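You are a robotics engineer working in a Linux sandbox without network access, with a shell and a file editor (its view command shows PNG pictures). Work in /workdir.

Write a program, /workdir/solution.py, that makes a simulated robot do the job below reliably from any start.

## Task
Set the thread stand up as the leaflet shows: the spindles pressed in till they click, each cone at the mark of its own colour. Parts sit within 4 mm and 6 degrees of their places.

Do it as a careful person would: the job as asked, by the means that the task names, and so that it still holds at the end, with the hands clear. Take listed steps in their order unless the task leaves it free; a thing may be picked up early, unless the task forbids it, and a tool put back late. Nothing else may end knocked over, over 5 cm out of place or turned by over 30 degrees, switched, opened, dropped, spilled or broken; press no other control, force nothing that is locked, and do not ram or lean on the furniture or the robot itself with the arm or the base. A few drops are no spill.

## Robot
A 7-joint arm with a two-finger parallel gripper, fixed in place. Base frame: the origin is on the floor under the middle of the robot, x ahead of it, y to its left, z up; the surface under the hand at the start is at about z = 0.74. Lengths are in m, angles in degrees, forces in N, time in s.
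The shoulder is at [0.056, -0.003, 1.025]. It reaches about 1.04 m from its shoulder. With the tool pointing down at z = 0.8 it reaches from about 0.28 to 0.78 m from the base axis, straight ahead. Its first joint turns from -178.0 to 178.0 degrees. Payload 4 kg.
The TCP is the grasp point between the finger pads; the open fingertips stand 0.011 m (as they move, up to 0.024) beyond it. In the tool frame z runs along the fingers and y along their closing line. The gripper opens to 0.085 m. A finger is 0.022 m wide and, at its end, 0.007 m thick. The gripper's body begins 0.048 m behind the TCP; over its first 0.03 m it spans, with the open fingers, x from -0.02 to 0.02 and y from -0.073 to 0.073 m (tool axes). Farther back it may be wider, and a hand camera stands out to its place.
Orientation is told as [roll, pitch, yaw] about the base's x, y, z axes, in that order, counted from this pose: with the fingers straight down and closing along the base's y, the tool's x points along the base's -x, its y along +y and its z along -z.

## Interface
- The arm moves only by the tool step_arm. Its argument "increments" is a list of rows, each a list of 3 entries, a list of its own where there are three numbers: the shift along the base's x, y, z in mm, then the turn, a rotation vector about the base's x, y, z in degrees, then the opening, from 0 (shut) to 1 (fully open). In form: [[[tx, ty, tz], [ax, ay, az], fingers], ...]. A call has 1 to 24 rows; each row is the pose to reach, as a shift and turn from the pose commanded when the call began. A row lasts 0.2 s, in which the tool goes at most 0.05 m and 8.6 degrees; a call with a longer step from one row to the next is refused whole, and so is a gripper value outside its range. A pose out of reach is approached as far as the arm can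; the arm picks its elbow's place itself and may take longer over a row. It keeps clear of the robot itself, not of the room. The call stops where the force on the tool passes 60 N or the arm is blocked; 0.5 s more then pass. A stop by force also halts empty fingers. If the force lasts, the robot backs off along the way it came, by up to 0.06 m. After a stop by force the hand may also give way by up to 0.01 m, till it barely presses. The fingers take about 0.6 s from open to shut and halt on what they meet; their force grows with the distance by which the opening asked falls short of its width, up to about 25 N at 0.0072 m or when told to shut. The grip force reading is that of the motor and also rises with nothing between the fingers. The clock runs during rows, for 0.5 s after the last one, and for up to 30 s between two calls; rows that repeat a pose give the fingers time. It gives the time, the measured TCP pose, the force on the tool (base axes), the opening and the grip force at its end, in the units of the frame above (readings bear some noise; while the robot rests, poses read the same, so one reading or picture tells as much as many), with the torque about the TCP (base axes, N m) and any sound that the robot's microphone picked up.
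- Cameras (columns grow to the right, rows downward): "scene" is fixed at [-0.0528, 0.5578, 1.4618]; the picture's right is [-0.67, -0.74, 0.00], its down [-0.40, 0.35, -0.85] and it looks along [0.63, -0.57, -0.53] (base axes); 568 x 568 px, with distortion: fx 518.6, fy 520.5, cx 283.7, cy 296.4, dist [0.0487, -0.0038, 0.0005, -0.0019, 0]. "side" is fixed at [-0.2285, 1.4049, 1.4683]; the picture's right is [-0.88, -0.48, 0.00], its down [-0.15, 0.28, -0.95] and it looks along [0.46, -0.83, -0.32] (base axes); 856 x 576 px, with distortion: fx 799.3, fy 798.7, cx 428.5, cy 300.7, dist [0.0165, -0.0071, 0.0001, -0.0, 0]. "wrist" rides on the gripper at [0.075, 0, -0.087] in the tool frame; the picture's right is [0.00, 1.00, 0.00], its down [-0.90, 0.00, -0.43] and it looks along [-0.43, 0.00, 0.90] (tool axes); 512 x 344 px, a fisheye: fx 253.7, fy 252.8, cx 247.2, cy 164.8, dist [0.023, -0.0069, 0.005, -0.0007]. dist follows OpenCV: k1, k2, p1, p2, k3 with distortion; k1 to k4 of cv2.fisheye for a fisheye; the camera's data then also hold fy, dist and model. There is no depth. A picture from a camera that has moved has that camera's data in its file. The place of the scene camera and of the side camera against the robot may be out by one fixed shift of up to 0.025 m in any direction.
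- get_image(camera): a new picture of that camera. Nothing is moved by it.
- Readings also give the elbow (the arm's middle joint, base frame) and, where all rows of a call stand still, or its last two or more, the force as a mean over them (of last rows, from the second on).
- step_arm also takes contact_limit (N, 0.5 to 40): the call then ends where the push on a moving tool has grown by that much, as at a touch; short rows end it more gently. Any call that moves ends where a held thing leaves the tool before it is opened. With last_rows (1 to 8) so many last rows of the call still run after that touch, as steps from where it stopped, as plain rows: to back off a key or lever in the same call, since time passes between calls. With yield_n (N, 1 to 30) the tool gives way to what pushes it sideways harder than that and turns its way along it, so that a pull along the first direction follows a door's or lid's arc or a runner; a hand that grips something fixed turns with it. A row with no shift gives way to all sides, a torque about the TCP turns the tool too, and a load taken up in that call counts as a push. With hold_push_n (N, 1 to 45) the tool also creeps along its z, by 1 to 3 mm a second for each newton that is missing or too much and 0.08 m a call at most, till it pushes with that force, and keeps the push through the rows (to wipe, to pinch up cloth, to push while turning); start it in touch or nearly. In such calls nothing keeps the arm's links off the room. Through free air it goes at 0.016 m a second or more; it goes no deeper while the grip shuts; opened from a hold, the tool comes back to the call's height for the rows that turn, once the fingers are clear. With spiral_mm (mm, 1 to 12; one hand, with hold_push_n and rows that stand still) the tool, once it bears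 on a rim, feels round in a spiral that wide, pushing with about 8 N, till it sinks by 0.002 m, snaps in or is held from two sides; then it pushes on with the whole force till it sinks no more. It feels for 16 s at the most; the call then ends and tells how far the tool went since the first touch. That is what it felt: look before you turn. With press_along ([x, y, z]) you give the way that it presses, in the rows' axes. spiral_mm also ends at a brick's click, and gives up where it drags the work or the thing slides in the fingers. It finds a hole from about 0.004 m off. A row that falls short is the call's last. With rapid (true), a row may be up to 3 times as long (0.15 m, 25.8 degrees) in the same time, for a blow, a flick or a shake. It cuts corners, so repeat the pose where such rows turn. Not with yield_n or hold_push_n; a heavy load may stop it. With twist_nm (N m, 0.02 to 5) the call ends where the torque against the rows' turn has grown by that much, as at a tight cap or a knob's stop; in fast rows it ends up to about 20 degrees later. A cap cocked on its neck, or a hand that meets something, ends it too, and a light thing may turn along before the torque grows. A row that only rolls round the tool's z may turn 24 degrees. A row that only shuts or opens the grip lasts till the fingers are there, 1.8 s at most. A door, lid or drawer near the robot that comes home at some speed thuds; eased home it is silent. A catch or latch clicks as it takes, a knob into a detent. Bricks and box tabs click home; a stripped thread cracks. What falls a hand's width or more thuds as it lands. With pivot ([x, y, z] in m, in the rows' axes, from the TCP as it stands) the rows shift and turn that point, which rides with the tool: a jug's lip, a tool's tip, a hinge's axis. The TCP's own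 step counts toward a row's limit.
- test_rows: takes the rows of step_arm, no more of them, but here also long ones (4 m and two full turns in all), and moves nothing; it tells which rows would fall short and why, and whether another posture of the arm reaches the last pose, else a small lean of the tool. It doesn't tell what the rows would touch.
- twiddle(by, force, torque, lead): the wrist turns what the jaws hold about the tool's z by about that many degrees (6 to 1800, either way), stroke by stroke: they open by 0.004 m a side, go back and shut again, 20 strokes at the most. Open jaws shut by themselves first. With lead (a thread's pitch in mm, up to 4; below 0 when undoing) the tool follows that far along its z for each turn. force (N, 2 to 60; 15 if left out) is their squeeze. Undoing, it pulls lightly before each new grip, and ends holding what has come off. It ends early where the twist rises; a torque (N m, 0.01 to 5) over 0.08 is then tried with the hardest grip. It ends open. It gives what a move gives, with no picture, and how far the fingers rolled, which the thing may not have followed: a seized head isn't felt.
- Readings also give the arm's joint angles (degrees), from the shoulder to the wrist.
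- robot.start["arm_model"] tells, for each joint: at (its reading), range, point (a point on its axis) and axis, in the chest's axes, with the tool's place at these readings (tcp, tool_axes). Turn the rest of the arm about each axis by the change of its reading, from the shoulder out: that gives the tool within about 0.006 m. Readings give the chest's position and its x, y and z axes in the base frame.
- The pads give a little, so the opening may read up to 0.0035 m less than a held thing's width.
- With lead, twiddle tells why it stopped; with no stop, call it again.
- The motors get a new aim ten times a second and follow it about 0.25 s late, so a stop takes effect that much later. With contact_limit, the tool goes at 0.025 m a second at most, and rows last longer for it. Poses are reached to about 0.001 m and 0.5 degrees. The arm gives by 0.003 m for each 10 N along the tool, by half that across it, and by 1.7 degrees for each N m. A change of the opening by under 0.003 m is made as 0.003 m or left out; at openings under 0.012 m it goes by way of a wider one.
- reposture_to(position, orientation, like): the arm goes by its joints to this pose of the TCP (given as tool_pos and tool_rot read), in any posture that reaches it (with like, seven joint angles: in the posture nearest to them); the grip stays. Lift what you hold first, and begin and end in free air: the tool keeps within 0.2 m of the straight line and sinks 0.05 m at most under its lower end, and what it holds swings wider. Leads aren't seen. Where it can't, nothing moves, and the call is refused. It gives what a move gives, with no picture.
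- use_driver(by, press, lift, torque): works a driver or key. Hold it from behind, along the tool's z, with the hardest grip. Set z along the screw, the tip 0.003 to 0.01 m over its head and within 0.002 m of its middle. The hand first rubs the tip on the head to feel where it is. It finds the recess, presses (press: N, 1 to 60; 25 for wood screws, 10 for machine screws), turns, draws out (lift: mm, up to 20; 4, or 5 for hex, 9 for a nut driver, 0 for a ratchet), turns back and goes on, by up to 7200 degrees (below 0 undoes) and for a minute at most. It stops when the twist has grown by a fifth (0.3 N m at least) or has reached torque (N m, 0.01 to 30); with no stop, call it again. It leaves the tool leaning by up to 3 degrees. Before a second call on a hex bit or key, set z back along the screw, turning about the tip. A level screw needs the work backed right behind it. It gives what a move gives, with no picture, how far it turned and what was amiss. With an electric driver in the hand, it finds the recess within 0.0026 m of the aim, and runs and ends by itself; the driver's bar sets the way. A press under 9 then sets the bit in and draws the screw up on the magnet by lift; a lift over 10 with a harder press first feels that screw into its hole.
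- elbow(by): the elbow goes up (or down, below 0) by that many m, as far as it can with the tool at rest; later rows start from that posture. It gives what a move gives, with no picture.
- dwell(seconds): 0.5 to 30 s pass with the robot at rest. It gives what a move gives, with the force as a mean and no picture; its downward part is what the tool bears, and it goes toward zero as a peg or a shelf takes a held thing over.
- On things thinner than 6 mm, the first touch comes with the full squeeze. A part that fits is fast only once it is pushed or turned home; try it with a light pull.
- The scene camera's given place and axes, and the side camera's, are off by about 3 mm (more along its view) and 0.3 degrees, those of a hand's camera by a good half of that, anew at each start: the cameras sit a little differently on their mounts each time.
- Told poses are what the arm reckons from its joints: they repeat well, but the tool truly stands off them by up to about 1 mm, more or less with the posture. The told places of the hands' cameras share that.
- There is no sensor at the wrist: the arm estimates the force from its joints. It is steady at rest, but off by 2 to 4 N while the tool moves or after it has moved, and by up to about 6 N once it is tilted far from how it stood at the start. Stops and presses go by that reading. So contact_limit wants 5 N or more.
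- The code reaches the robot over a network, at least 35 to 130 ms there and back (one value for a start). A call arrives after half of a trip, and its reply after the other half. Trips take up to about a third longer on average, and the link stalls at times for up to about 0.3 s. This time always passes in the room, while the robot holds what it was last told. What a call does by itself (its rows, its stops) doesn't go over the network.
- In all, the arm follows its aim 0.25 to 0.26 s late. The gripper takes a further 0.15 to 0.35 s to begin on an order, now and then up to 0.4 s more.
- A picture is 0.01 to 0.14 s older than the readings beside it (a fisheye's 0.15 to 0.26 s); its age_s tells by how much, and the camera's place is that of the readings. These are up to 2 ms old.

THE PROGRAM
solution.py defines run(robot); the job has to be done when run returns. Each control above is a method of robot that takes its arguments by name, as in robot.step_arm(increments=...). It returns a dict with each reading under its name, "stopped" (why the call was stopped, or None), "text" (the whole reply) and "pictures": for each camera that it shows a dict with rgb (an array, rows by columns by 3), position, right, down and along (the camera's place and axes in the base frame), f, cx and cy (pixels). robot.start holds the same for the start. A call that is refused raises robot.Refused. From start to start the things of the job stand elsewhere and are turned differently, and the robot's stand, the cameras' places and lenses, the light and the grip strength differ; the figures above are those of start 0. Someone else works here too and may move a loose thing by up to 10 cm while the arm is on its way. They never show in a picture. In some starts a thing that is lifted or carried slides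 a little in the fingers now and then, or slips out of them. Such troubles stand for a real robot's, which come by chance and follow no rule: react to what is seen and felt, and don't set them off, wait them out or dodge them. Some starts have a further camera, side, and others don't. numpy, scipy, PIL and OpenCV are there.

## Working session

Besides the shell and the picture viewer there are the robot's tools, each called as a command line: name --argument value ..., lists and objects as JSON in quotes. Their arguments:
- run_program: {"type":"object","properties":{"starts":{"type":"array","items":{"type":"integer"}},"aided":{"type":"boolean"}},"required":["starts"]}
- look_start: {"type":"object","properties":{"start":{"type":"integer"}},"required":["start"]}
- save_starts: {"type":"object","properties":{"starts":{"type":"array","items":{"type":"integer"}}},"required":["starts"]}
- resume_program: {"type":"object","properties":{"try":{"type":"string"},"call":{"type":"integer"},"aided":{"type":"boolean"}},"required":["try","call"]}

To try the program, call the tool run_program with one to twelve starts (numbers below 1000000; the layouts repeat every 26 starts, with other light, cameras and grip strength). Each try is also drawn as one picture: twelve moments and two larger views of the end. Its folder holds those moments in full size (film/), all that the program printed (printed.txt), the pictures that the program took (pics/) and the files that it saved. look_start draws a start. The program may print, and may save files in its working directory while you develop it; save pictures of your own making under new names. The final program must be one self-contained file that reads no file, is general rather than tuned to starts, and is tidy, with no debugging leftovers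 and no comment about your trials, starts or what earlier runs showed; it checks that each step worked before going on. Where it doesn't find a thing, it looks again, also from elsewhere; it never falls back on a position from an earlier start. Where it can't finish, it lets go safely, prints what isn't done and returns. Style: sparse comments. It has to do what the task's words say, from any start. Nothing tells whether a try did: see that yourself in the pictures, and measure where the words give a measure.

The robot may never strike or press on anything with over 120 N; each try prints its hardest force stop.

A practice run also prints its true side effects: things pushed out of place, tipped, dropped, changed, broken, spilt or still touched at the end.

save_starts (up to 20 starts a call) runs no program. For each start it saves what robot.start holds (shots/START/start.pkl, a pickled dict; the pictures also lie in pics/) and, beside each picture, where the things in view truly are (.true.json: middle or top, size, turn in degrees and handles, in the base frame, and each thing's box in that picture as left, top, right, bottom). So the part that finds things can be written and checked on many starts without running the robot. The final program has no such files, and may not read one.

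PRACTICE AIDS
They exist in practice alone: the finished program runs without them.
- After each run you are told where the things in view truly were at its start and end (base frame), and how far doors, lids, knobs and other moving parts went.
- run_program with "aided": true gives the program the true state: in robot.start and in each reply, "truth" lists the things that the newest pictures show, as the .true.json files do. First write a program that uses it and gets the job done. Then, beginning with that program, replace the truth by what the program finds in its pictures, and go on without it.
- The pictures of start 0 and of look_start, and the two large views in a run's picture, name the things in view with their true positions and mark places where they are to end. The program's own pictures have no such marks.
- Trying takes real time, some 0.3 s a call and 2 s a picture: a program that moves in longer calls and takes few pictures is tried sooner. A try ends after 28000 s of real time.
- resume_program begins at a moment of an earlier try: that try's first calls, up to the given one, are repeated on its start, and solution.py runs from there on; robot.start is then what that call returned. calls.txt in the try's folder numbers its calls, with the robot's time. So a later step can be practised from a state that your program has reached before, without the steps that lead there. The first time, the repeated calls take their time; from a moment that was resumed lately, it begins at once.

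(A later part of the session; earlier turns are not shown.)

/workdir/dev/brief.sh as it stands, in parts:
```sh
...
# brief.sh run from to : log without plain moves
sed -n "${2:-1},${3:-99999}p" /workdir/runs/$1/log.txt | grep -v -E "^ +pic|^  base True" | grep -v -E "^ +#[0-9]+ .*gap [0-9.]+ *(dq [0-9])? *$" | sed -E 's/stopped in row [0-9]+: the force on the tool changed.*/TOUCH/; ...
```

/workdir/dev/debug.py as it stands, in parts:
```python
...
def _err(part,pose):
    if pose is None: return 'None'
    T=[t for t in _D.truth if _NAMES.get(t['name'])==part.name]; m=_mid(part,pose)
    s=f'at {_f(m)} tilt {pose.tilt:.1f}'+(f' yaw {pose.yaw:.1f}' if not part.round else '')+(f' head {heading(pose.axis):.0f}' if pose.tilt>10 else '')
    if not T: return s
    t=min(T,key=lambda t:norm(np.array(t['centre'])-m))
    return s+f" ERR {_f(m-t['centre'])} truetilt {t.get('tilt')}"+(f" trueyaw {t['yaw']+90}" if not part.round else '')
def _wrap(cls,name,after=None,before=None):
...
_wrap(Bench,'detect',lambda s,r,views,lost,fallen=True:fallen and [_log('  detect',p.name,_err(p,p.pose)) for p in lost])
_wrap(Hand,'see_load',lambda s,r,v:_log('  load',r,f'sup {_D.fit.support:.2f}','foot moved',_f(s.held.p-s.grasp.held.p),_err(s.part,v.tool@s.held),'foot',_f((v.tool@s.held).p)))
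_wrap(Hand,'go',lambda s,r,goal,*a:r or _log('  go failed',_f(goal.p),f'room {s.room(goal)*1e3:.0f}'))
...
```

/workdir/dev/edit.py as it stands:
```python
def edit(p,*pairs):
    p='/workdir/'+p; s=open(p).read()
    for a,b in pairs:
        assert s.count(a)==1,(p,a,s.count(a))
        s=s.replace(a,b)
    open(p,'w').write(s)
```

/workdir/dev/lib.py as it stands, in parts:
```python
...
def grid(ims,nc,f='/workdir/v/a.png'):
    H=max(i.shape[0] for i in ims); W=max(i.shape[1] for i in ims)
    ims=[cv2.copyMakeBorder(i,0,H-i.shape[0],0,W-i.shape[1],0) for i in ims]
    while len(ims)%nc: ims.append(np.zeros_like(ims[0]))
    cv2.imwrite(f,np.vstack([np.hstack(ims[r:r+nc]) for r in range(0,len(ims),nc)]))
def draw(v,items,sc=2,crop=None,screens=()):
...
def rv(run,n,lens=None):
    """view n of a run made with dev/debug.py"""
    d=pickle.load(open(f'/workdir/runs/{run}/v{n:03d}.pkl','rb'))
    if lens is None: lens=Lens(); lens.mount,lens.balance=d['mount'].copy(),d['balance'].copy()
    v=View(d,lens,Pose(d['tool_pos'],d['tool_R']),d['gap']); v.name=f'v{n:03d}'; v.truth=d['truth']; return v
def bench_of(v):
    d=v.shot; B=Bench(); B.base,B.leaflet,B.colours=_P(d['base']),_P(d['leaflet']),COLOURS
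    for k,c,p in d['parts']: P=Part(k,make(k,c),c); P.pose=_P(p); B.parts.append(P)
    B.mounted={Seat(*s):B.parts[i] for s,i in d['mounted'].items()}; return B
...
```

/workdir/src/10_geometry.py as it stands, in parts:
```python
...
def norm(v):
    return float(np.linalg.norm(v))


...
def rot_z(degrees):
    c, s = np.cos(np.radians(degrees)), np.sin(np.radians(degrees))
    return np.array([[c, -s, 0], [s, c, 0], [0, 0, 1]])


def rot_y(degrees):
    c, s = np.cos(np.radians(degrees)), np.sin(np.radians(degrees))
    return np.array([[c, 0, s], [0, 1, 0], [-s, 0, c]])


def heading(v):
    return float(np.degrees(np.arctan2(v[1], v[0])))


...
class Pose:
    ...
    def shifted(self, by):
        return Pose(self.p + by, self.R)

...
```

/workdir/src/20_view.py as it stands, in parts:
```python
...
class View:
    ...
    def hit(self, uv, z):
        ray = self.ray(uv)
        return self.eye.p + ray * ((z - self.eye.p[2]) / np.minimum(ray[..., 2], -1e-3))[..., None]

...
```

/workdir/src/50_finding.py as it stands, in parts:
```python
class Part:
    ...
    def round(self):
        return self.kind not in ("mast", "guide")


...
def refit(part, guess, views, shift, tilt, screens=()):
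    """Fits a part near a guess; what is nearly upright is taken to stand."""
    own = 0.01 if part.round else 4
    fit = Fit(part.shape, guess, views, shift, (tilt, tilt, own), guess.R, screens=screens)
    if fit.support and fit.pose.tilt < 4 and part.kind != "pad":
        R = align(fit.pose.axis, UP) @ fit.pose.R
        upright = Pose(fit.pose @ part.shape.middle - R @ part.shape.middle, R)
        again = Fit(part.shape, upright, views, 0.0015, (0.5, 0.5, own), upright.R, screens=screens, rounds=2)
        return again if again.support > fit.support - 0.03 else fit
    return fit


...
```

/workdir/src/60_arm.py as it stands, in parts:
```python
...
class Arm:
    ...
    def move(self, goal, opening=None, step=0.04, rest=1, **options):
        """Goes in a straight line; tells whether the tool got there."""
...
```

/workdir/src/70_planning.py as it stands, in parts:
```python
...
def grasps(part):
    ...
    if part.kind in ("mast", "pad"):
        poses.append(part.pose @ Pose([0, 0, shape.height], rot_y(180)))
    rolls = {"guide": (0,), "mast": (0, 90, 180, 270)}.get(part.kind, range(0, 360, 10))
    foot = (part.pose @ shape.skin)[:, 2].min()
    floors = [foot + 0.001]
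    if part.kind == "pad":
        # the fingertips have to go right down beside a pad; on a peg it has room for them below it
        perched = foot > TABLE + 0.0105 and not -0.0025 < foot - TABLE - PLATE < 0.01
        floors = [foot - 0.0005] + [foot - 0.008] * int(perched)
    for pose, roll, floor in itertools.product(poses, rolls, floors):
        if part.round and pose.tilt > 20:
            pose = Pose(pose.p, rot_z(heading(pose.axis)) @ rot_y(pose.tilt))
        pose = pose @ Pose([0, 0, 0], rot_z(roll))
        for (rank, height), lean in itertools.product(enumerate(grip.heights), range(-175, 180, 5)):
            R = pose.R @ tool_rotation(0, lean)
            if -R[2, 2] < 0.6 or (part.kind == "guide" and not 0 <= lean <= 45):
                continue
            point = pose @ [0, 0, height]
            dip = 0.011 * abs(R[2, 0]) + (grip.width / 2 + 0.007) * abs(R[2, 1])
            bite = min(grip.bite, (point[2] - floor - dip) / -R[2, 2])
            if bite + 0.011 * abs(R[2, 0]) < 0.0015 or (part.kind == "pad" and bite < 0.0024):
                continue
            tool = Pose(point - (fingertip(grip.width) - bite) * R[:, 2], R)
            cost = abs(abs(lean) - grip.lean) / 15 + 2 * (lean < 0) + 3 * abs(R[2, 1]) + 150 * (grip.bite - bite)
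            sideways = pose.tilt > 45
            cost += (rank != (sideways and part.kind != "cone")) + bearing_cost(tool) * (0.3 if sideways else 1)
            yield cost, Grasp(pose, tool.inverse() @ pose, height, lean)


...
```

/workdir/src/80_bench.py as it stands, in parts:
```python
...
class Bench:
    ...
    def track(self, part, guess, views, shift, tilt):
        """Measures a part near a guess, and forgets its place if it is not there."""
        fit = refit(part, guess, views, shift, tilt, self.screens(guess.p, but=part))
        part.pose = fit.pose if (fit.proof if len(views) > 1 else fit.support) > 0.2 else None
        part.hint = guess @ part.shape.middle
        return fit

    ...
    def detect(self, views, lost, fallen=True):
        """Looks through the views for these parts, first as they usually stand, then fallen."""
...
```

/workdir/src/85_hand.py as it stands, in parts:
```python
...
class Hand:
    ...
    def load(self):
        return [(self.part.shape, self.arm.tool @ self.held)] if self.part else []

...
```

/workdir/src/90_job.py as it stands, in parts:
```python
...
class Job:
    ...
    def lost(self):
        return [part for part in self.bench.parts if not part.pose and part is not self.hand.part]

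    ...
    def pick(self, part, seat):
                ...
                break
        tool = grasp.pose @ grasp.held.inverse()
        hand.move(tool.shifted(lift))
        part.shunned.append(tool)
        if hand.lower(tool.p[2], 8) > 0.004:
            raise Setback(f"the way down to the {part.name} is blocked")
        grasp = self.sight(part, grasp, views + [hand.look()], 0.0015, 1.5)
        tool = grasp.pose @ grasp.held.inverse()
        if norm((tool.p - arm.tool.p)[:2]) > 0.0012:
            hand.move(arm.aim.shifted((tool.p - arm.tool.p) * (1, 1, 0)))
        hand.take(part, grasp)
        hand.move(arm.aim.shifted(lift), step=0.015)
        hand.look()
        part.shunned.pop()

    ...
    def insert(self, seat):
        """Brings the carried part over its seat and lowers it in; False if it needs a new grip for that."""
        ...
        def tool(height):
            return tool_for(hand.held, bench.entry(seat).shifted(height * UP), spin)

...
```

```bash
cd /workdir && n=$(grep -n "== mount mast" runs/013_start1/log.txt | head -1 | cut -d: -f1); sed -n "$n,\$p" runs/013_start1/log.txt | grep -v -E "^  base True" | sed -E 's/stopped in row [0-9]+: the force on the tool changed.*/TOUCH/; s/\{.contact_limit.: ([0-9]+)\}/cl\1/; s/^ +/ /; s/truetilt/tt/; s/foot moved/fm/; s/ len [0-9,]+//' | cut -c1-160 | awk '/^ pic/{printf "[%s]",$2; next} {print}' | head -130
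```

```text
== mount mast ('mast', None) try 1 t 606.0 call 35
 #36 t638 step 614.2,-150.3,910.2 r 0,0,155 F 1,0,0 gap 36.3    
 plan mast lean 20 h 0.23 at 660.4,-434.2,871.0 tilt 0.1 yaw -4.6 ERR 0.4,-0.2,-0.0 tt 0 trueyaw -4.0
 #37 t642 repo 662.6,-268.9,981.0 r -10,-3,74 F -0,1,0 gap 36.3    dq 3
 #38 t646 repo 662.8,-393.6,1061.7 r 0,-20,-4 F -2,-1,1 gap 36.3    dq 2
[v013] #40 t648 step 659.6,-433.7,1036.3 r 0,-20,-4 F -0,1,1 gap 36.3    
[v014] track mast proof 0.50 by 0.46,0.63 at 661.2,-433.8,869.0 tilt 0.3 yaw -2.8 ERR 1.2,0.2,-2.0 tt 0 trueyaw -4.0 
 #42 t649 step 660.5,-433.1,1034.6 r 0,-20,-3 F -0,-0,2 gap 36.3    
 #43 t652 step 661.0,-433.5,976.1 r 0,-20,-3 F -2,0,1 gap 36.3 cl8   
[v015] track mast proof 0.58 by 0.46,0.59,0.61 at 660.8,-433.6,870.7 tilt 0.0 yaw -2.8 ERR 0.8,0.4,-0.3 tt 0 trueyaw -4.0 
 #45 t654 step 661.0,-433.5,976.4 r 0,-20,-3 F -2,0,1 gap 12.1    
 #46 t655 step 661.1,-433.5,1034.4 r 0,-20,-3 F -0,2,1 gap 12.1    
[v016] load True sup 0.70 fm 0.2,0.5,0.1 at 661.0,-433.0,928.5 tilt 0.3 yaw -3.0 ERR 1.0,-0.0,-0.5 tt 0 trueyaw -4.0 foot 660.4,-433.0,803.5
 #48 t657 repo 686.8,-365.0,1042.1 r 0,-20,-2 F 0,2,0 gap 0.0   the held thing left the tool; the commanded pose is now the measured o dq 35
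 #49 t658 step 683.5,-370.7,1041.6 r 0,-20,-3 F -1,0,0 gap 0.0    
[v017] load False sup 0.70 fm 0.2,0.5,0.1 at 683.0,-369.9,935.7 tilt 0.5 yaw -2.6 ERR 4.0,-102.9,159.7 tt 80 trueyaw 0.0 foot 682.0,-369.4,810.7
 #51 t660 step 683.5,-370.7,1041.6 r 0,-20,-3 F -1,0,0 gap 36.0    
!! SETBACK the mast slipped from the fingers call 51
 #52 t661 step 683.4,-370.5,1081.5 r 0,-20,-3 F -1,1,1 gap 36.0    
== search mast call 52
 #53 t663 step 683.4,-370.4,1082.1 r 0,-20,-3 F 0,0,2 gap 85.3    
 #54 t665 repo 565.8,-404.6,1069.5 r 0,-15,-11 F 0,-0,2 gap 85.3    dq 3
[v018] go failed 683.0,-369.9,1080.0 room 50
 #56 t666 step 596.3,-353.7,1067.9 r -0,-15,-11 F -0,-1,0 gap 85.3    
[v019] #58 t668 step 627.2,-302.4,1068.0 r -0,-15,-11 F 0,0,0 gap 85.3    
[v020] detect mast at 682.6,-266.4,772.6 tilt 80.1 yaw 18.5 head 87 ERR 3.6,0.6,-3.4 tt 80 trueyaw 0.0
== mount mast ('mast', None) try 2 t 668.1 call 59
 #60 t675 step 627.1,-302.5,1068.1 r -0,-15,-11 F 0,0,0 gap 35.7    
 plan mast lean 85 h 0.23 at 682.6,-266.4,772.6 tilt 80.1 yaw 18.5 head 87 ERR 3.6,0.6,-3.4 tt 80 trueyaw 0.0
 #61 t679 repo 692.6,-550.6,1145.1 r -56,2,31 F -2,-0,0 gap 35.7    dq 5
 #62 t682 repo 813.4,-566.4,1234.2 r -76,62,62 F -3,1,0 gap 35.7    dq 3
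 #63 t684 repo 872.0,-442.2,1116.0 r 58,53,-123 F -1,-0,3 gap 35.7    dq 2
 #64 t687 repo 704.9,-379.5,880.4 r 24,14,-90 F -1,-0,1 gap 35.7    dq 4
[v021] #66 t690 step 669.0,-375.1,840.1 r 24,14,-90 F -0,-1,0 gap 35.7    
[v022] track mast proof 0.41 by 0.34,0.63 at 681.5,-265.6,774.1 tilt 81.7 yaw 25.2 head 87 ERR 2.5,1.4,-1.9 tt 80 trueyaw 0.0 
 plan mast lean 65 h 0.165 at 681.5,-265.6,774.1 tilt 81.7 yaw 25.2 head 87 ERR 2.5,1.4,-1.9 tt 80 trueyaw 0.0
 go failed 714.2,-316.2,870.9 room 50
 #68 t692 repo 637.3,-309.9,850.1 r 18,32,-86 F 1,0,1 gap 35.7    dq 1
[v023] #70 t693 step 676.5,-313.2,835.6 r 18,32,-86 F 1,0,-0 gap 35.7    
[v024] track mast proof 0.41 by 0.70,0.31 at 682.3,-268.9,771.4 tilt 81.0 yaw 22.5 head 87 ERR 3.3,-1.9,-4.6 tt 80 trueyaw 0.0 
 #72 t694 step 676.0,-317.2,831.9 r 22,33,-84 F 2,2,1 gap 35.7    
 #73 t698 step 676.3,-317.1,782.8 r 22,33,-84 F 1,-1,3 gap 35.7 cl8  TOUCH
 #74 t699 step 676.3,-317.9,782.0 r 22,33,-84 F -0,-2,8 gap 36.0 cl8   
!! SETBACK the way down to the mast is blocked call 74
 #75 t700 step 676.8,-317.0,817.0 r 22,32,-84 F 0,0,2 gap 35.7    
== mount mast ('mast', None) try 3 t 700.0 call 75
 #76 t701 step 676.4,-317.1,816.2 r 22,33,-84 F 1,0,2 gap 35.7    
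 plan mast lean 90 h 0.23 at 682.3,-268.9,771.4 tilt 81.0 yaw 22.5 head 87 ERR 3.3,-1.9,-4.6 tt 80 trueyaw 0.0
 #77 t704 repo 708.8,-379.5,874.6 r 18,9,-93 F 0,-0,-1 gap 35.7    dq 1
[v025] #79 t705 step 670.8,-375.1,837.7 r 19,9,-93 F -0,0,2 gap 35.7    
[v026] track mast proof 0.45 by 0.38,0.67 at 681.5,-268.0,769.2 tilt 83.5 yaw 24.1 head 87 ERR 2.5,-1.0,-6.8 tt 80 trueyaw 0.0 
 plan mast lean 85 h 0.23 at 681.5,-268.0,769.2 tilt 83.5 yaw 24.1 head 87 ERR 2.5,-1.0,-6.8 tt 80 trueyaw 0.0
 go failed 709.7,-379.3,863.7 room 50
 #81 t708 step 631.6,-373.4,847.0 r 13,12,-92 F 1,-1,1 gap 35.7    
[v027] #83 t709 step 670.9,-376.2,829.5 r 12,12,-92 F 0,-0,2 gap 35.7    
[v028] track mast proof 0.58 by 0.53,0.76 at 681.4,-268.0,769.7 tilt 81.6 yaw 58.0 head 87 ERR 2.4,-1.0,-6.3 tt 80 trueyaw 0.0 
 plan mast lean 95 h 0.23 at 681.4,-268.0,769.7 tilt 81.6 yaw 58.0 head 87 ERR 2.4,-1.0,-6.3 tt 80 trueyaw 0.0
 go failed 714.5,-375.2,863.9 room 50
 #85 t711 step 635.1,-370.6,857.7 r 5,4,-93 F -1,-1,2 gap 35.7    
[v029] #87 t712 step 674.8,-373.5,835.2 r 5,4,-93 F -0,1,0 gap 35.7    
[v030] track mast proof 0.68 by 0.65,0.78 at 680.3,-267.5,771.5 tilt 81.3 yaw 86.5 head 87 ERR 1.3,-0.5,-4.5 tt 80 trueyaw 0.0 
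 #89 t714 step 673.8,-371.5,836.1 r 0,3,-93 F -0,1,-0 gap 35.7    
 #90 t718 step 675.4,-372.0,774.4 r 0,4,-93 F -1,1,0 gap 35.7 cl8   
[v031] track mast proof 0.67 by 0.65,0.68,0.69 at 680.1,-266.7,772.8 tilt 81.5 yaw 89.7 head 87 ERR 1.1,0.3,-3.2 tt 80 trueyaw 0.0 
 #92 t719 step 675.2,-372.2,775.0 r 0,4,-93 F -1,0,2 gap 12.1    
 #93 t721 step 673.9,-371.2,836.9 r 0,3,-93 F -1,0,2 gap 12.1    
[v032] load True sup 0.61 fm 1.1,-0.4,10.6 at 679.2,-264.7,829.5 tilt 95.7 yaw 85.1 head -93 ERR 0.2,1.3,-7.5 tt 81 trueyaw -5.0 foot 684.8,-140.5,841.9
== park call 94
 #95 t725 repo 891.6,-401.5,1077.0 r 62,-13,-80 F -2,2,2 gap 12.1    dq 1
 REFUSED reposture_to it found no way there; nothing moved
 #97 t727 repo 893.5,-485.6,1212.5 r 83,-22,-100 F -0,1,1 gap 12.1    dq 2
 #98 t729 repo 827.2,-586.2,1265.6 r 91,-23,-125 F -1,1,3 gap 12.1    dq 1
 REFUSED reposture_to it found no way there; nothing moved
 #100 t731 repo 730.9,-638.1,1224.2 r 79,-24,-140 F -0,1,0 gap 12.1    dq 2
 #101 t733 repo 644.0,-601.3,1120.1 r 53,-27,-136 F -2,1,0 gap 12.1    dq 1
 #102 t737 repo 505.6,-269.0,993.2 r 0,3,-93 F -0,0,2 gap 12.1    dq 0
 #103 t740 repo 517.2,-213.9,994.5 r -2,2,-142 F -0,1,2 gap 12.1    dq 0
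 #104 t744 repo 522.1,-158.3,994.8 r -3,-0,169 F 0,-2,1 gap 12.1    dq 1
 #105 t747 repo 519.2,-104.0,994.5 r -1,-2,119 F 0,-1,-0 gap 12.1    dq 2
 #106 t751 repo 510.5,-51.6,993.4 r 0,-2,70 F -0,-1,1 gap 12.1    dq 2
 #107 t753 repo 510.2,-50.8,803.3 r 0,-2,70 F -1,1,1 gap 12.1    dq 2
[v033] load True sup 0.60 fm 0.5,-0.1,26.0 at 475.0,-148.9,777.8 tilt 86.2 yaw 70.1 head 70 ERR -0.0,0.1,-2.2 tt 93 trueyaw -21.0 foot 432.4,-266.1,769.6
 #109 t756 step 509.9,-51.1,764.4 r 0,-2,70 F -1,0,2 gap 12.1 cl6  TOUCH
 #110 t757 step 509.8,-51.0,764.4 r 0,-2,70 F -1,1,2 gap 36.0    
 #111 t759 step 509.7,-51.1,814.8 r 0,-2,70 F 0,1,2 gap 36.0    
 done Seat(kind='mast', slot=None) False clicked False
 TRUTH mounted [('guide mast', [0.475, -0.149, 0.78], 93), ('thread guide', [0.569, -0.488, 0.758], 0)]
 press
 #112 t760 step 517.5,-31.6,801.1 r 0,0,66 F -2,0,2 gap 36.0    
 #113 t761 step 517.4,-31.7,801.0 r 0,0,66 F -2,0,2 gap 0.0    
 #114 t763 step 517.4,-31.7,775.7 r 0,0,66 F -0,0,2 gap 0.0 cl6  TOUCH
 #115 t764 step 517.3,-31.7,775.6 r 0,0,66 F -0,-0,2 gap 0.0 cl6  TOUCH
 #116 t767 step 517.3,-31.7,775.5 r -0,0,66 F -6,0,21 gap 0.0 {'hold_push_n': 20}   
 #117 t769 step 517.3,-31.6,775.4 r -0,0,66 F -12,1,44 gap 0.0 {'hold_push_n': 45}   
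 #118 t770 step 517.7,-32.6,788.8 r 0,0,66 F -1,-1,1 gap 0.0    
 #119 t772 step 517.6,-32.5,788.9 r 0,0,66 F -1,-1,1 gap 40.0    
 PRESS clicked False
[v034] #121 t773 step 480.8,-15.6,814.0 r 0,0,66 F -1,1,0 gap 40.0    
[v035] track mast proof 0.00 by 0.00,0.00 at 673.9,-150.2,885.2 tilt 0.0 yaw 70.0 ERR 198.9,-0.2,139.2 tt 90 trueyaw 29.0 LOST
 track mast proof 0.44 by 0.69,0.37 at 474.9,-150.0,743.4 tilt 89.2 yaw 63.4 head 70 ERR -0.1,-0.0,-2.6 tt 90 trueyaw 29.0 
[v036] #124 t774 step 444.2,0.4,838.9 r 0,0,66 F -1,0,0 gap 40.0    
[v037] track mast proof 0.00 by 0.00,0.00 at 673.7,-150.2,885.1 tilt 0.0 yaw 70.0 ERR 198.7,-0.2,139.1 tt 90 trueyaw 29.0 LOST
 track mast proof 0.22 by 0.73,0.06 at 478.9,-148.6,739.6 tilt 90.4 yaw -21.2 head 70 ERR 3.9,1.4,-6.4 tt 90 trueyaw 29.0 
 TRUTH pressed [('guide mast', [0.475, -0.15, 0.746], 90), ('thread guide', [0.569, -0.488, 0.758], 0)]
== mount mast ('mast', None) try 4 t 774.5 call 125
 #126 t776 step 444.3,0.3,838.8 r 0,0,66 F -1,0,0 gap 36.0    
 plan mast lean 50 h 0.165 at 478.9,-148.6,739.6 tilt 90.4 yaw -21.2 head 70 ERR 3.9,1.4,-6.4 tt 90 trueyaw 29.0
 #127 t777 step 444.6,0.8,866.1 r 0,0,66 F -1,-1,0 gap 36.0    
 #128 t781 repo 457.0,-78.0,865.2 r -18,39,59 F -2,0,0 gap 36.0    dq 3
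 #129 t782 step 457.1,-78.4,825.5 r -18,39,59 F -2,1,1 gap 36.0    
[v038] #131 t783 step 493.7,-92.2,810.2 r -18,39,59 F -2,1,2 gap 36.0    
[v039] track mast proof 0.49 by 0.41,0.73 at 476.7,-150.1,741.9 tilt 89.2 yaw -13.4 head 70 ERR 1.7,-0.1,-4.1 tt 90 trueyaw 29.0 
 plan mast lean 40 h 0.165 at 476.7,-150.1,741.9 tilt 89.2 yaw -13.4 head 70 ERR 1.7,-0.1,-4.1 tt 90 trueyaw 29.0
 #133 t785 repo 493.6,-91.3,940.1 r -18,39,59 F -2,1,-0 gap 36.0    dq 0
 #134 t788 repo 695.3,-176.1,941.1 r -24,38,99 F -2,1,3 gap 36.0    dq 1
 #135 t791 repo 774.0,-210.1,960.0 r -13,50,154 F -2,-0,1 gap 36.0    dq 2
 #136 t793 repo 694.8,-216.6,942.0 r 7,49,-146 F 2,1,2 gap 36.0    dq 0
 #137 t796 repo 490.3,-222.2,939.6 r 12,50,-101 F 1,0,2 gap 36.0    dq 1
 #138 t797 repo 490.0,-222.5,839.1 r 12,50,-100 F 2,0,2 gap 36.0    dq 1
[v040] #140 t799 step 454.1,-207.7,810.7 r 11,50,-101 F 1,-2,3 gap 36.0    
[v041] track mast proof 0.57 by 0.45,0.81 at 475.7,-148.4,741.6 tilt 89.7 yaw -15.8 head 70 ERR 0.7,1.6,-4.4 tt 90 trueyaw 29.0 
 #142 t800 step 452.9,-207.5,809.9 r 8,50,-104 F 1,-2,2 gap 36.0    
 #143 t803 step 453.1,-207.3,764.8 r 8,50,-104 F 1,1,4 gap 36.0 cl8  TOUCH
 #144 t804 step 453.2,-207.3,764.7 r 8,50,-104 F -0,1,4 gap 36.0 cl8  TOUCH
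!! SETBACK the way down to the mast is blocked call 144
 #145 t805 step 454.1,-207.6,804.9 r 8,50,-104 F 1,0,0 gap 36.0    
== mount mast ('mast', None) try 5 t 805.1 call 145
 #146 t806 step 454.1,-207.6,804.6 r 8,50,-104 F 1,0,0 gap 36.0    
 plan mast lean 55 h 0.165 at 475.7,-148.4,741.6 tilt 89.7 yaw -15.8 head 70 ERR 0.7,1.6,-4.4 tt 90 trueyaw 29.0
 #147 t808 repo 452.9,-207.2,934.7 r 8,50,-104 F 3,-0,0 gap 36.0    dq 2
```

View /workdir/runs/013_start1/film.png

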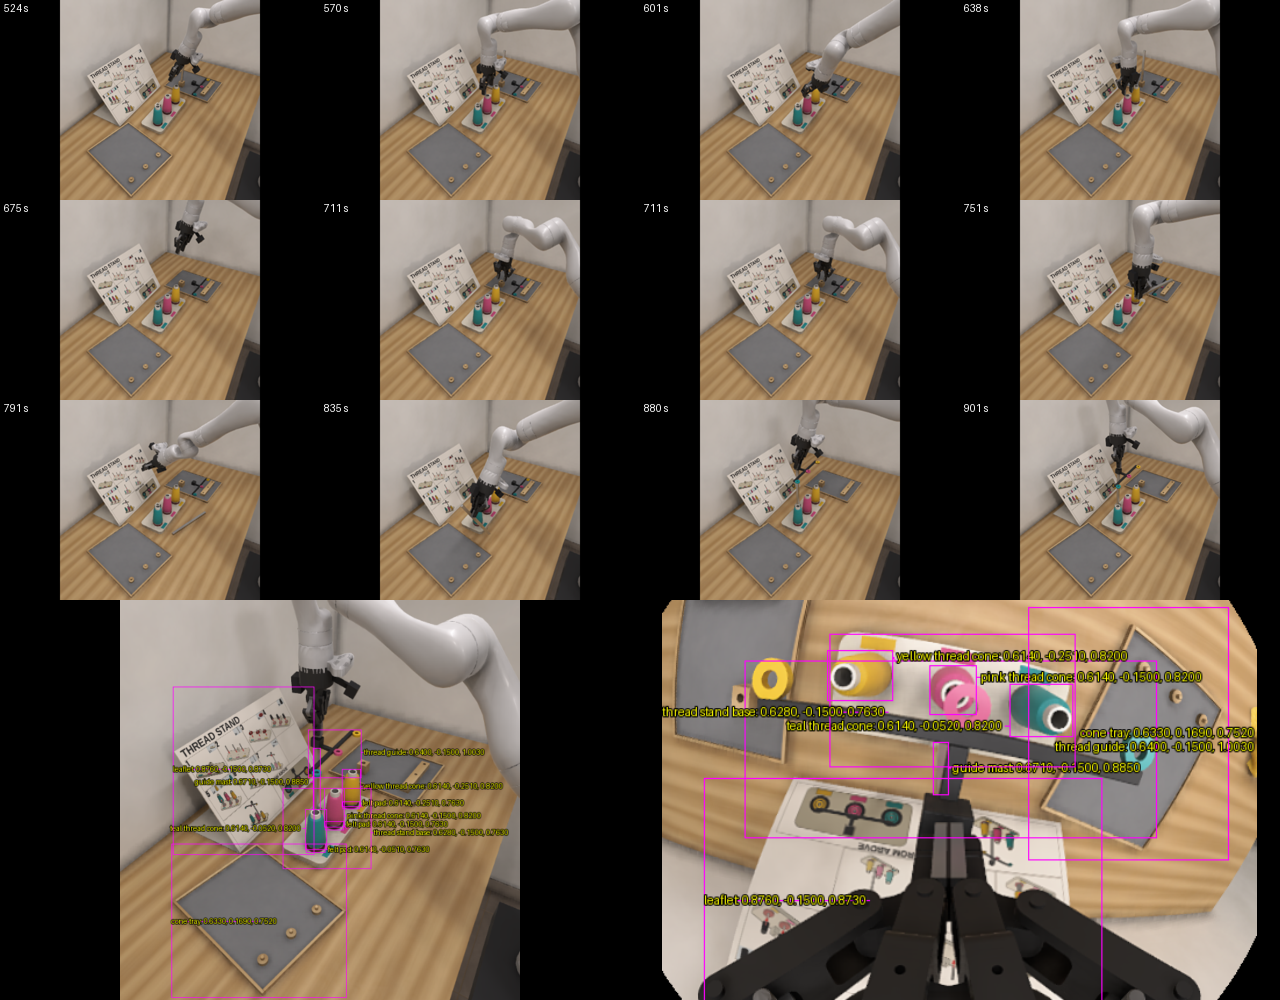

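```bash
cd /workdir && n=$(grep -n "== mount mast ('mast', None) try 5" runs/013_start1/log.txt | head -1 | cut -d: -f1); sed -n "$n,\$p" runs/013_start1/log.txt | grep -v -E "^  base True" | sed -E 's/stopped in row [0-9]+: the force on the tool changed.*/TOUCH/; s/\{.contact_limit.: ([0-9]+)\}/cl\1/; s/^ +/ /; s/truetilt/tt/; s/foot moved/fm/; s/ len [0-9,]+//' | cut -c1-160 | awk '/^ pic/{printf "[%s]",$2; next} {print}' | head -88; python3 - <<'E'
import json,numpy as np
c=json.load(open('/workdir/start0/pics/000_scene.json')); print(list(c))
P=np.array(c['position']); R=np.array([c['right'],c['down'],c['along']])
for uv in [(5,408),(150,325),(375,218),(420,216),(500,245)]:
    d=np.array([(uv[0]-c['cx'])/c['f'],(uv[1]-c['cy'])/c['f'],1])@R; print(uv,P+d*(0.74-P[2])/d[2])
E
```

```text
== mount mast ('mast', None) try 5 t 805.1 call 145
 #146 t806 step 454.1,-207.6,804.6 r 8,50,-104 F 1,0,0 gap 36.0    
 plan mast lean 55 h 0.165 at 475.7,-148.4,741.6 tilt 89.7 yaw -15.8 head 70 ERR 0.7,1.6,-4.4 tt 90 trueyaw 29.0
 #147 t808 repo 452.9,-207.2,934.7 r 8,50,-104 F 3,-0,0 gap 36.0    dq 2
 #148 t810 repo 663.2,-223.3,941.6 r 10,47,-144 F 0,-0,2 gap 36.0    dq 2
 #149 t813 repo 737.5,-232.3,963.5 r -8,49,157 F -1,-1,2 gap 36.0    dq 4
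 #150 t816 repo 659.4,-195.4,946.4 r -20,38,102 F -2,-1,-1 gap 36.0    dq 0
 #151 t819 repo 454.6,-83.0,934.8 r -6,34,67 F -2,2,2 gap 36.0    dq 2
 #152 t820 repo 455.5,-83.3,834.1 r -6,35,67 F -0,-0,0 gap 36.0    dq 1
[v042] #154 t822 step 492.0,-97.2,812.1 r -6,34,67 F -1,-0,0 gap 36.0    
[v043] track mast proof 0.64 by 0.60,0.76 at 475.1,-149.9,745.0 tilt 90.0 yaw -18.9 head 70 ERR 0.1,0.1,-1.0 tt 90 trueyaw 29.0 
 #156 t823 step 493.1,-98.7,815.6 r -2,35,69 F -1,0,2 gap 36.0    
 #157 t826 step 493.1,-99.1,765.8 r -2,35,69 F -1,-0,2 gap 36.0 cl8   
[v044] track mast proof 0.61 by 0.57,0.76,0.57 at 475.2,-149.7,744.7 tilt 90.2 yaw -25.9 head 70 ERR 0.2,0.3,-1.3 tt 90 trueyaw 29.0 
 #159 t827 step 493.2,-98.2,766.5 r -2,35,69 F -3,2,3 gap 12.1    
 #160 t829 step 493.0,-98.3,816.2 r -2,35,69 F -2,0,1 gap 12.1    
[v045] load True sup 0.72 fm -11.4,-0.1,9.9 at 476.8,-147.0,789.5 tilt 85.5 yaw 50.3 head 70 ERR 1.8,3.0,-5.5 tt 90 trueyaw 250.0 foot 434.6,-264.2,779.6
 #162 t831 repo 493.0,-99.1,1005.8 r -2,35,69 F 0,2,-0 gap 12.1    dq 1
 #163 t835 repo 564.6,58.4,950.4 r 2,-25,54 F 0,-1,0 gap 12.1    dq 0
 #164 t839 repo 651.0,-149.6,1006.0 r -1,-50,0 F 0,-1,1 gap 12.1    dq 1
 #165 t840 step 651.2,-150.3,990.2 r -0,-50,0 F 0,-0,2 gap 12.1    
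[v046] load True sup 0.89 fm -0.4,1.9,0.4 at 668.5,-149.8,934.2 tilt 4.1 yaw -0.1 ERR 0.5,0.2,1.2 tt 176 trueyaw -89.0 foot 659.6,-148.6,809.5
 #167 t841 step 651.9,-150.6,972.2 r -1,-55,1 F -2,0,1 gap 12.1    
[v047] load True sup 0.85 fm -1.1,2.1,1.1 at 673.4,-150.2,917.8 tilt 0.3 yaw 0.0 ERR 0.4,0.8,0.8 tt 179 trueyaw -89.0 foot 674.1,-150.0,792.8
 #169 t842 step 652.1,-150.4,970.2 r -1,-55,1 F 0,-1,1 gap 12.1    
 sink from entry 673.7,-150.2,787.1
 #170 t844 step 652.7,-151.0,940.4 r -0,-55,0 F -1,-0,2 gap 12.1 cl6  TOUCH
 sink True short 0.8
 #171 t846 step 652.7,-151.0,940.4 r -0,-55,0 F -1,-0,2 gap 36.0    
 #172 t848 step 652.5,-151.3,1042.7 r -1,-55,0 F 0,-0,2 gap 36.0    
[v048] #174 t849 step 653.5,-111.1,1068.3 r -1,-55,0 F -0,0,2 gap 36.0    
[v049] track mast proof 0.67 by 0.74,0.65 at 674.1,-149.9,885.0 tilt 0.1 yaw -0.5 ERR 0.1,0.1,0.0 tt 180 trueyaw -90.0 
 done Seat(kind='mast', slot=None) True clicked False
 TRUTH mounted [('guide mast', [0.674, -0.15, 0.885], 180), ('thread guide', [0.569, -0.488, 0.758], 0)]
 press
 go failed 674.3,-149.9,1064.0 room 34
!! SETBACK there is no way to press from above call 175
== mount guide ('guide', None) try 1 t 849.1 call 175
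 #176 t851 step 653.4,-111.4,1068.1 r -0,-55,0 F -0,0,2 gap 44.0    
 plan guide lean 15 h 0.015 at 567.8,-488.7,757.4 tilt 0.2 yaw -3.5 ERR -1.2,-0.7,-0.6 tt 0 trueyaw -4.0
 #177 t854 repo 714.8,-225.3,1016.6 r 3,-45,6 F -0,2,2 gap 44.0    dq 1
 #178 t857 repo 594.7,-450.4,890.9 r -0,-15,-3 F -1,-0,3 gap 44.0    dq 1
 #179 t858 step 594.9,-449.9,850.8 r -0,-15,-3 F 0,-0,2 gap 44.0    
[v050] #181 t860 step 592.7,-489.2,825.4 r 0,-15,-3 F -1,-1,0 gap 44.0    
[v051] track guide proof 0.70 by 0.70,0.70 at 567.2,-487.5,759.4 tilt 0.2 yaw -3.5 ERR -1.8,0.5,1.4 tt 0 trueyaw -4.0 
 #183 t861 step 591.7,-489.2,828.2 r 0,-15,-4 F -1,-2,3 gap 44.0    
 #184 t864 step 592.1,-488.2,777.5 r 0,-15,-4 F -1,0,1 gap 44.0 cl8   
[v052] track guide proof 0.67 by 0.70,0.67,0.63 at 567.2,-487.5,759.0 tilt 0.2 yaw -3.5 ERR -1.8,0.5,1.0 tt 0 trueyaw -4.0 
 #186 t866 step 592.2,-488.3,778.0 r 0,-15,-4 F -1,0,1 gap 23.9    
 #187 t868 step 591.9,-488.0,827.5 r 0,-15,-4 F 1,-0,0 gap 23.9    
[v053] load True sup 0.68 fm -0.2,0.2,-0.6 at 567.0,-486.2,809.0 tilt 0.4 yaw -3.5 ERR -1.0,0.8,1.0 tt 0 trueyaw -3.0 foot 595.5,-487.9,797.2
 #189 t871 repo 442.9,-351.8,827.8 r 0,-15,-4 F -1,-1,2 gap 23.9    dq 0
 #190 t875 repo 564.7,-124.7,1064.4 r 0,-14,0 F -2,-1,2 gap 23.9    dq 4
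 #191 t877 repo 670.2,-150.3,1065.3 r 0,-15,0 F -2,-0,1 gap 23.9    dq 1
[v054] load True sup 0.68 fm -0.2,0.2,-0.3 at 645.1,-149.9,1046.8 tilt 0.3 yaw 0.1 ERR -0.9,0.1,0.8 tt 1 trueyaw 0.0 foot 673.6,-149.8,1034.7
 #193 t878 step 669.7,-150.7,1046.1 r 0,-15,0 F -2,1,1 gap 23.9    
[v055] load True sup 0.70 fm -0.4,0.3,-0.3 at 644.9,-150.4,1027.6 tilt 0.2 yaw 0.1 ERR -1.1,0.6,0.6 tt 0 trueyaw 0.0 foot 673.4,-150.4,1015.6
 #195 t880 step 670.1,-150.7,1044.2 r 0,-15,0 F 0,1,1 gap 23.9    
 sink from entry 674.0,-150.4,1010.3
 #196 t882 step 670.6,-150.6,1023.7 r 0,-15,0 F -1,-1,6 gap 23.9 cl6   
 sink True short 0.9
[v056] TRUTH sunk [('guide mast', [0.675, -0.15, 0.885], 180), ('thread guide', [0.647, -0.151, 1.004], 0)]
 #198 t883 step 676.0,-151.4,1023.9 r 0,-15,0 F -2,-0,5 gap 23.9 cl8   
[v057] TRUTH pushed [('guide mast', [0.677, -0.15, 0.885], 178), ('thread guide', [0.652, -0.151, 1.004], 0)]
 #200 t884 step 670.7,-150.9,1023.8 r 0,-15,0 F 0,-0,4 gap 23.9    
[v058] TRUTH back [('guide mast', [0.675, -0.15, 0.885], 180), ('thread guide', [0.647, -0.151, 1.004], 0)]
 #202 t886 step 670.5,-150.7,1020.1 r 0,-15,0 F -0,0,1 gap 44.0    
 #203 t887 step 670.2,-151.4,1070.3 r 0,-15,0 F 0,-1,0 gap 44.0    
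[v059] #205 t889 repo 670.7,-110.5,1095.4 r 0,-15,0 F 0,0,0 gap 44.0    dq 1
[v060] track guide proof 0.72 by 0.78,0.70 at 638.9,-150.3,1003.6 tilt 4.0 yaw 0.0 ERR -1.1,-0.3,0.6 tt 4 trueyaw 0.0 
 done Seat(kind='guide', slot=None) True clicked False
 TRUTH mounted [('guide mast', [0.671, -0.15, 0.885], 179), ('thread guide', [0.64, -0.15, 1.003], 4)]
 press
 #207 t892 repo 666.2,-150.8,1070.9 r -0,0,11 F 1,-1,1 gap 44.0    dq 2
 #208 t893 step 666.3,-150.7,1070.8 r -0,0,11 F 1,-1,1 gap 0.0    
 #209 t895 step 666.1,-150.5,1039.6 r -0,-0,11 F -1,-1,4 gap 0.0 cl6   
 #210 t897 step 666.9,-150.6,1039.2 r -0,-1,11 F 0,-0,20 gap 0.0 {'hold_push_n': 20}   
 #211 t900 step 667.4,-150.8,1039.1 r -1,-2,11 F -1,-0,45 gap 0.0 {'hold_push_n': 45}   
 #212 t901 step 665.1,-149.5,1045.7 r 1,2,11 F -1,-0,1 gap 0.0    
Traceback (most recent call last):
 File "solution.py", line 1677, in run
 try: _run(_Robot(robot))
 ~~~~^^^^^^^^^^^^^^^
 File "solution.py", line 1604, in run
 job.assemble()
 ~~~~~~~~~~~~^^
 File "solution.py", line 1577, in assemble
 self.mount_next(kind)
['position', 'right', 'down', 'along', 'f', 'cx', 'cy', 'fy', 'dist', 'model', 'age_s']
(5, 408) [0.86195162 0.46702864 0.74      ]
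(150, 325) [0.92227049 0.11500642 0.74      ]
(375, 218) [ 0.97208978 -0.78592273  0.74      ]
(420, 216) [ 0.8785907 -0.9158938  0.74     ]
(500, 245) [ 0.57798468 -0.91301253  0.74      ]
```

```bash
cd /workdir/dev && cat > t33.py <<'E'
from lib import *
ims=[]
for run,n in (('013_start1',43),('013_start1',36),('013_start1',30),('013_start1',14),('013_start1',46),('013_start1',34)):
    v=rv(run,n); T=[t for t in v.truth if t['name']=='guide mast']; print(n,T)
    ims.append(draw(v,[],1.3))
grid(ims,2)
E
python3 t33.py | cut -c1-250
```

```text
43 [{'name': 'guide mast', 'centre': [0.475, -0.15, 0.746], 'size': [0.012, 0.012, 0.25], 'yaw': -61.0, 'tilt': 90, 'foot_top_z': [0.74, 0.752]}]
36 [{'name': 'guide mast', 'centre': [0.475, -0.15, 0.746], 'size': [0.012, 0.012, 0.25], 'yaw': -61.0, 'tilt': 90, 'foot_top_z': [0.74, 0.752]}]
30 [{'name': 'guide mast', 'centre': [0.679, -0.267, 0.776], 'size': [0.012, 0.012, 0.25], 'yaw': -90.0, 'tilt': 80, 'foot_top_z': [0.749, 0.803]}]
14 [{'name': 'guide mast', 'centre': [0.66, -0.434, 0.871], 'size': [0.012, 0.012, 0.25], 'yaw': -94.0, 'tilt': 0, 'foot_top_z': [0.746, 0.996]}]
46 [{'name': 'guide mast', 'centre': [0.668, -0.15, 0.933], 'size': [0.012, 0.012, 0.25], 'yaw': -179.0, 'tilt': 176, 'foot_top_z': [0.808, 1.059]}]
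34 [{'name': 'guide mast', 'centre': [0.475, -0.15, 0.746], 'size': [0.012, 0.012, 0.25], 'yaw': -61.0, 'tilt': 90, 'foot_top_z': [0.74, 0.752]}]
```

View /workdir/v/a.png

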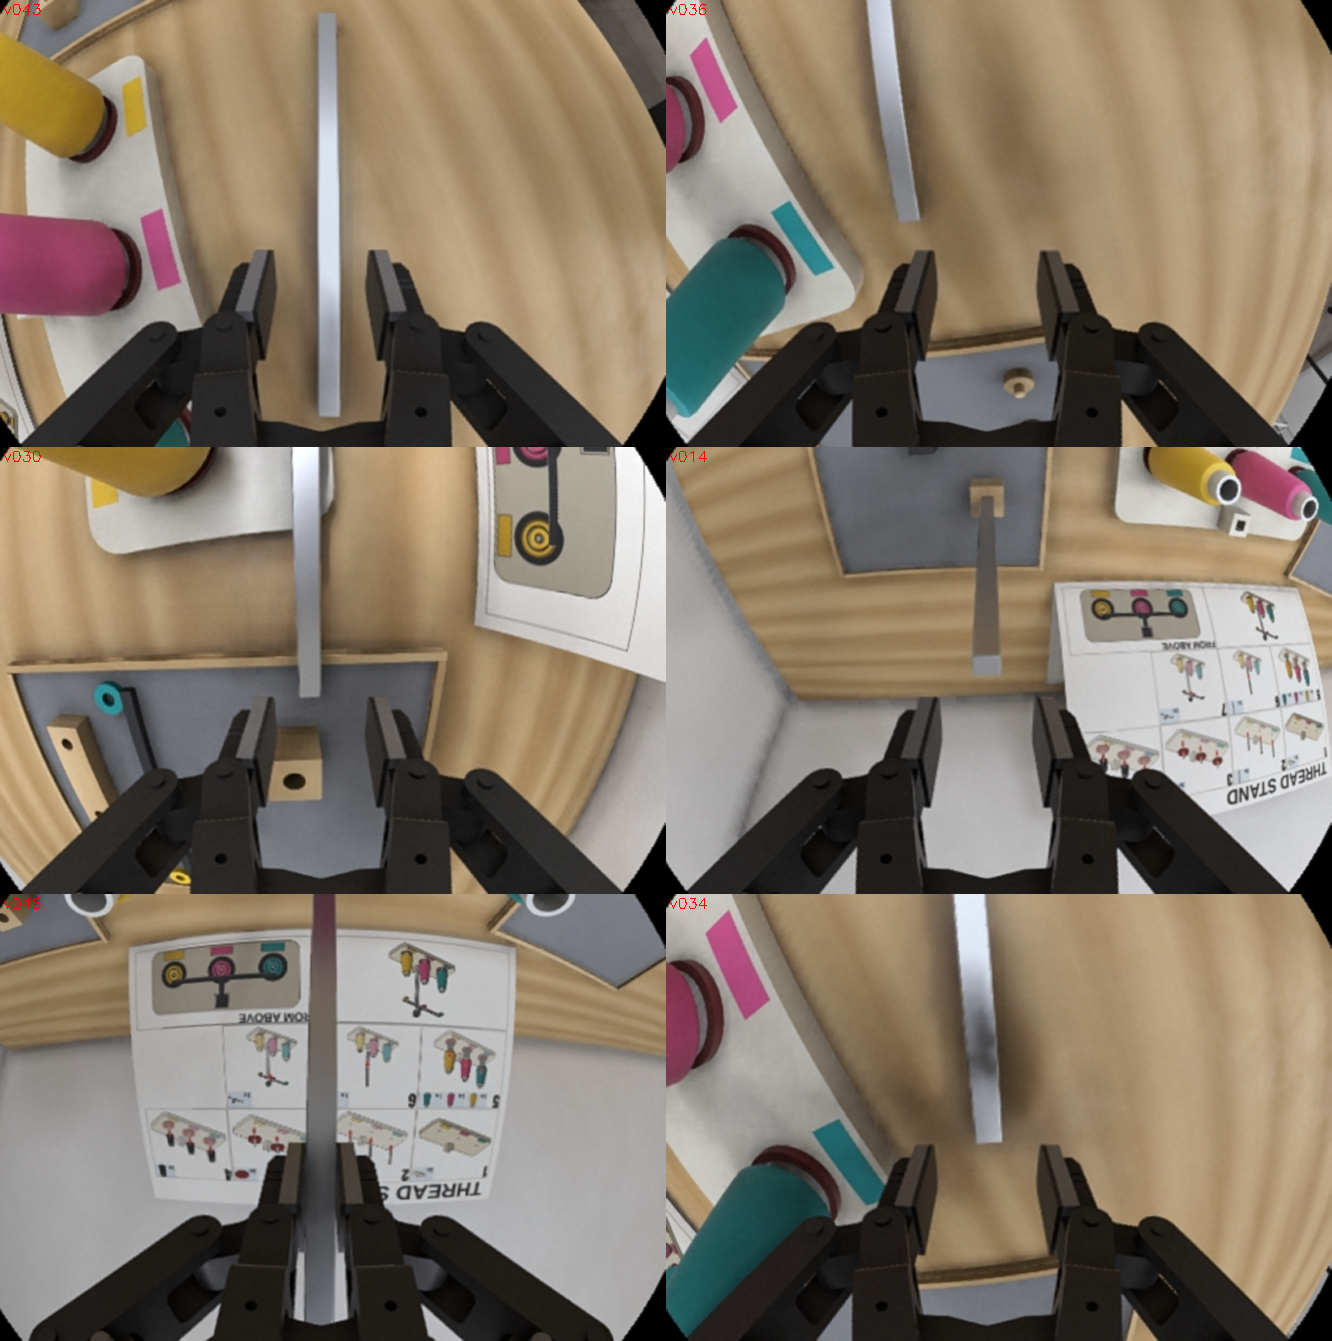

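```bash
cd /workdir && cat > /tmp/e2.py <<'E'
import sys; sys.path.insert(0,'/workdir/dev')
from edit import edit
edit('src/50_finding.py',('''    """Fits a part near a guess; what is nearly upright is taken to stand."""
    own = 0.01 if part.round else 4
''','''    """Fits a part near a guess; what is nearly upright is taken to stand, and a fallen mast to lie on a face."""
    own = 0.01 if part.round else 4
    if part.kind == "mast" and guess.tilt > 45:
        guess, own = Pose(guess.p, rot_z(heading(guess.axis)) @ rot_y(guess.tilt)), 0.5
'''))
edit('src/70_planning.py',('floors = [foot - 0.0005] +','floors = [foot] +'),('bite < 0.0024):','bite < 0.002):'))
edit('src/90_job.py',('''        if norm((tool.p - arm.tool.p)[:2]) > 0.0012:
            hand.move(arm.aim.shifted((tool.p - arm.tool.p) * (1, 1, 0)))
''','''        amiss = (tool.p - arm.tool.p) * (1, 1, part.kind == "pad")
        if norm(amiss) > 0.0012:
            hand.move(arm.aim.shifted(amiss))
'''))
E
python3 /tmp/e2.py; cd dev; cat > t34.py <<'E'
from lib import *
v=rv('013_start1',14); print(v.hit(np.array([[203,192],[98,192],[280,190],[40,70]]),0.74))
def err(p,v):
    t=[t for t in v.truth if t['name']=='guide mast'][0]; return (p.middle-t['centre'])*1e3,round(p.pose.tilt,1),t['tilt'],round(float(np.degrees(np.arcsin(p.pose.R[2,1]))),1)
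V=[rv('013_start1',n) for n in (18,19,20)]
B=bench_of(V[0]); lost=[p for p in B.parts if not p.pose]; B.detect(V,lost); p=lost[0]; print(err(p,V[0]))
for ns in ((21,22),(23,24),(25,26),(27,28),(29,30),(29,30,31)):
    V=[rv('013_start1',n) for n in ns]; keep=p.pose; f=B.track(p,p.pose,V,.004,6); print(ns,err(p,V[-1]),f.by_view); p.pose=keep
V=[rv('013_start1',n) for n in (34,35,36,37)]; p.pose=None; B.detect(V,[p]); print(p.pose and err(p,V[0]))
for ns in ((38,39),(40,41),(42,43),(42,43,44)):
    V=[rv('013_start1',n) for n in ns]; keep=p.pose; f=B.track(p,p.pose,V,.004,6); print(ns,err(p,V[-1]),f.by_view); p.pose=keep
E
python3 t34.py
```

```text
[[ 1.   -0.56  0.74]
 [ 0.98 -0.84  0.74]
 [ 1.   -0.39  0.74]
 [ 0.65 -0.8   0.74]]
(array([  8.31,   0.62, -17.79]), 88.4, 80, -0.2)
(21, 22) (array([ 0.86,  1.74, -2.43]), 82.1, 80, -0.8) [0.73 0.54]
(23, 24) (array([ 2.97, -5.21, -9.89]), 80.5, 80, -1.7) [0.56 0.46]
(25, 26) (array([ 1.13, -0.17, -7.94]), 84.7, 80, 0.6) [0.76 0.39]
(27, 28) (array([ 3.44, -0.29, -9.27]), 83.4, 80, -0.8) [0.63 0.62]
(29, 30) (array([ 1.49, -0.01, -5.3 ]), 82.0, 80, -0.3) [0.65 0.77]
(29, 30, 31) (array([ 1.27,  0.66, -4.19]), 82.2, 80, -0.2) [0.64 0.69 0.72]
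(array([91.95, 67.82,  1.16]), 87.9, 90, -0.5)Traceback (most recent call last):
  File "/workdir/dev/t34.py", line 11, in <module>
    V=[rv('013_start1',n) for n in ns]; keep=p.pose; f=B.track(p,p.pose,V,.004,6); print(ns,err(p,V[-1]),f.by_view); p.pose=keep
                                                                                            ~~~^^^^^^^^^
  File "/workdir/dev/t34.py", line 4, in err
    t=[t for t in v.truth if t['name']=='guide mast'][0]; return (p.middle-t['centre'])*1e3,round(p.pose.tilt,1),t['tilt'],round(float(np.degrees(np.arcsin(p.pose.R[2,1]))),1)
                                                                  ^^^^^^^^
  File "/workdir/src/50_finding.py", line 17, in middle
    return self.pose @ self.shape.middle
           ~~~~~~~~~~^~~~~~~~~~~~~~~~~~~
ValueError: matmul: Input operand 0 does not have enough dimensions (has 0, gufunc core with signature (n?,k),(k,m?)->(n?,m?) requires 1)
```

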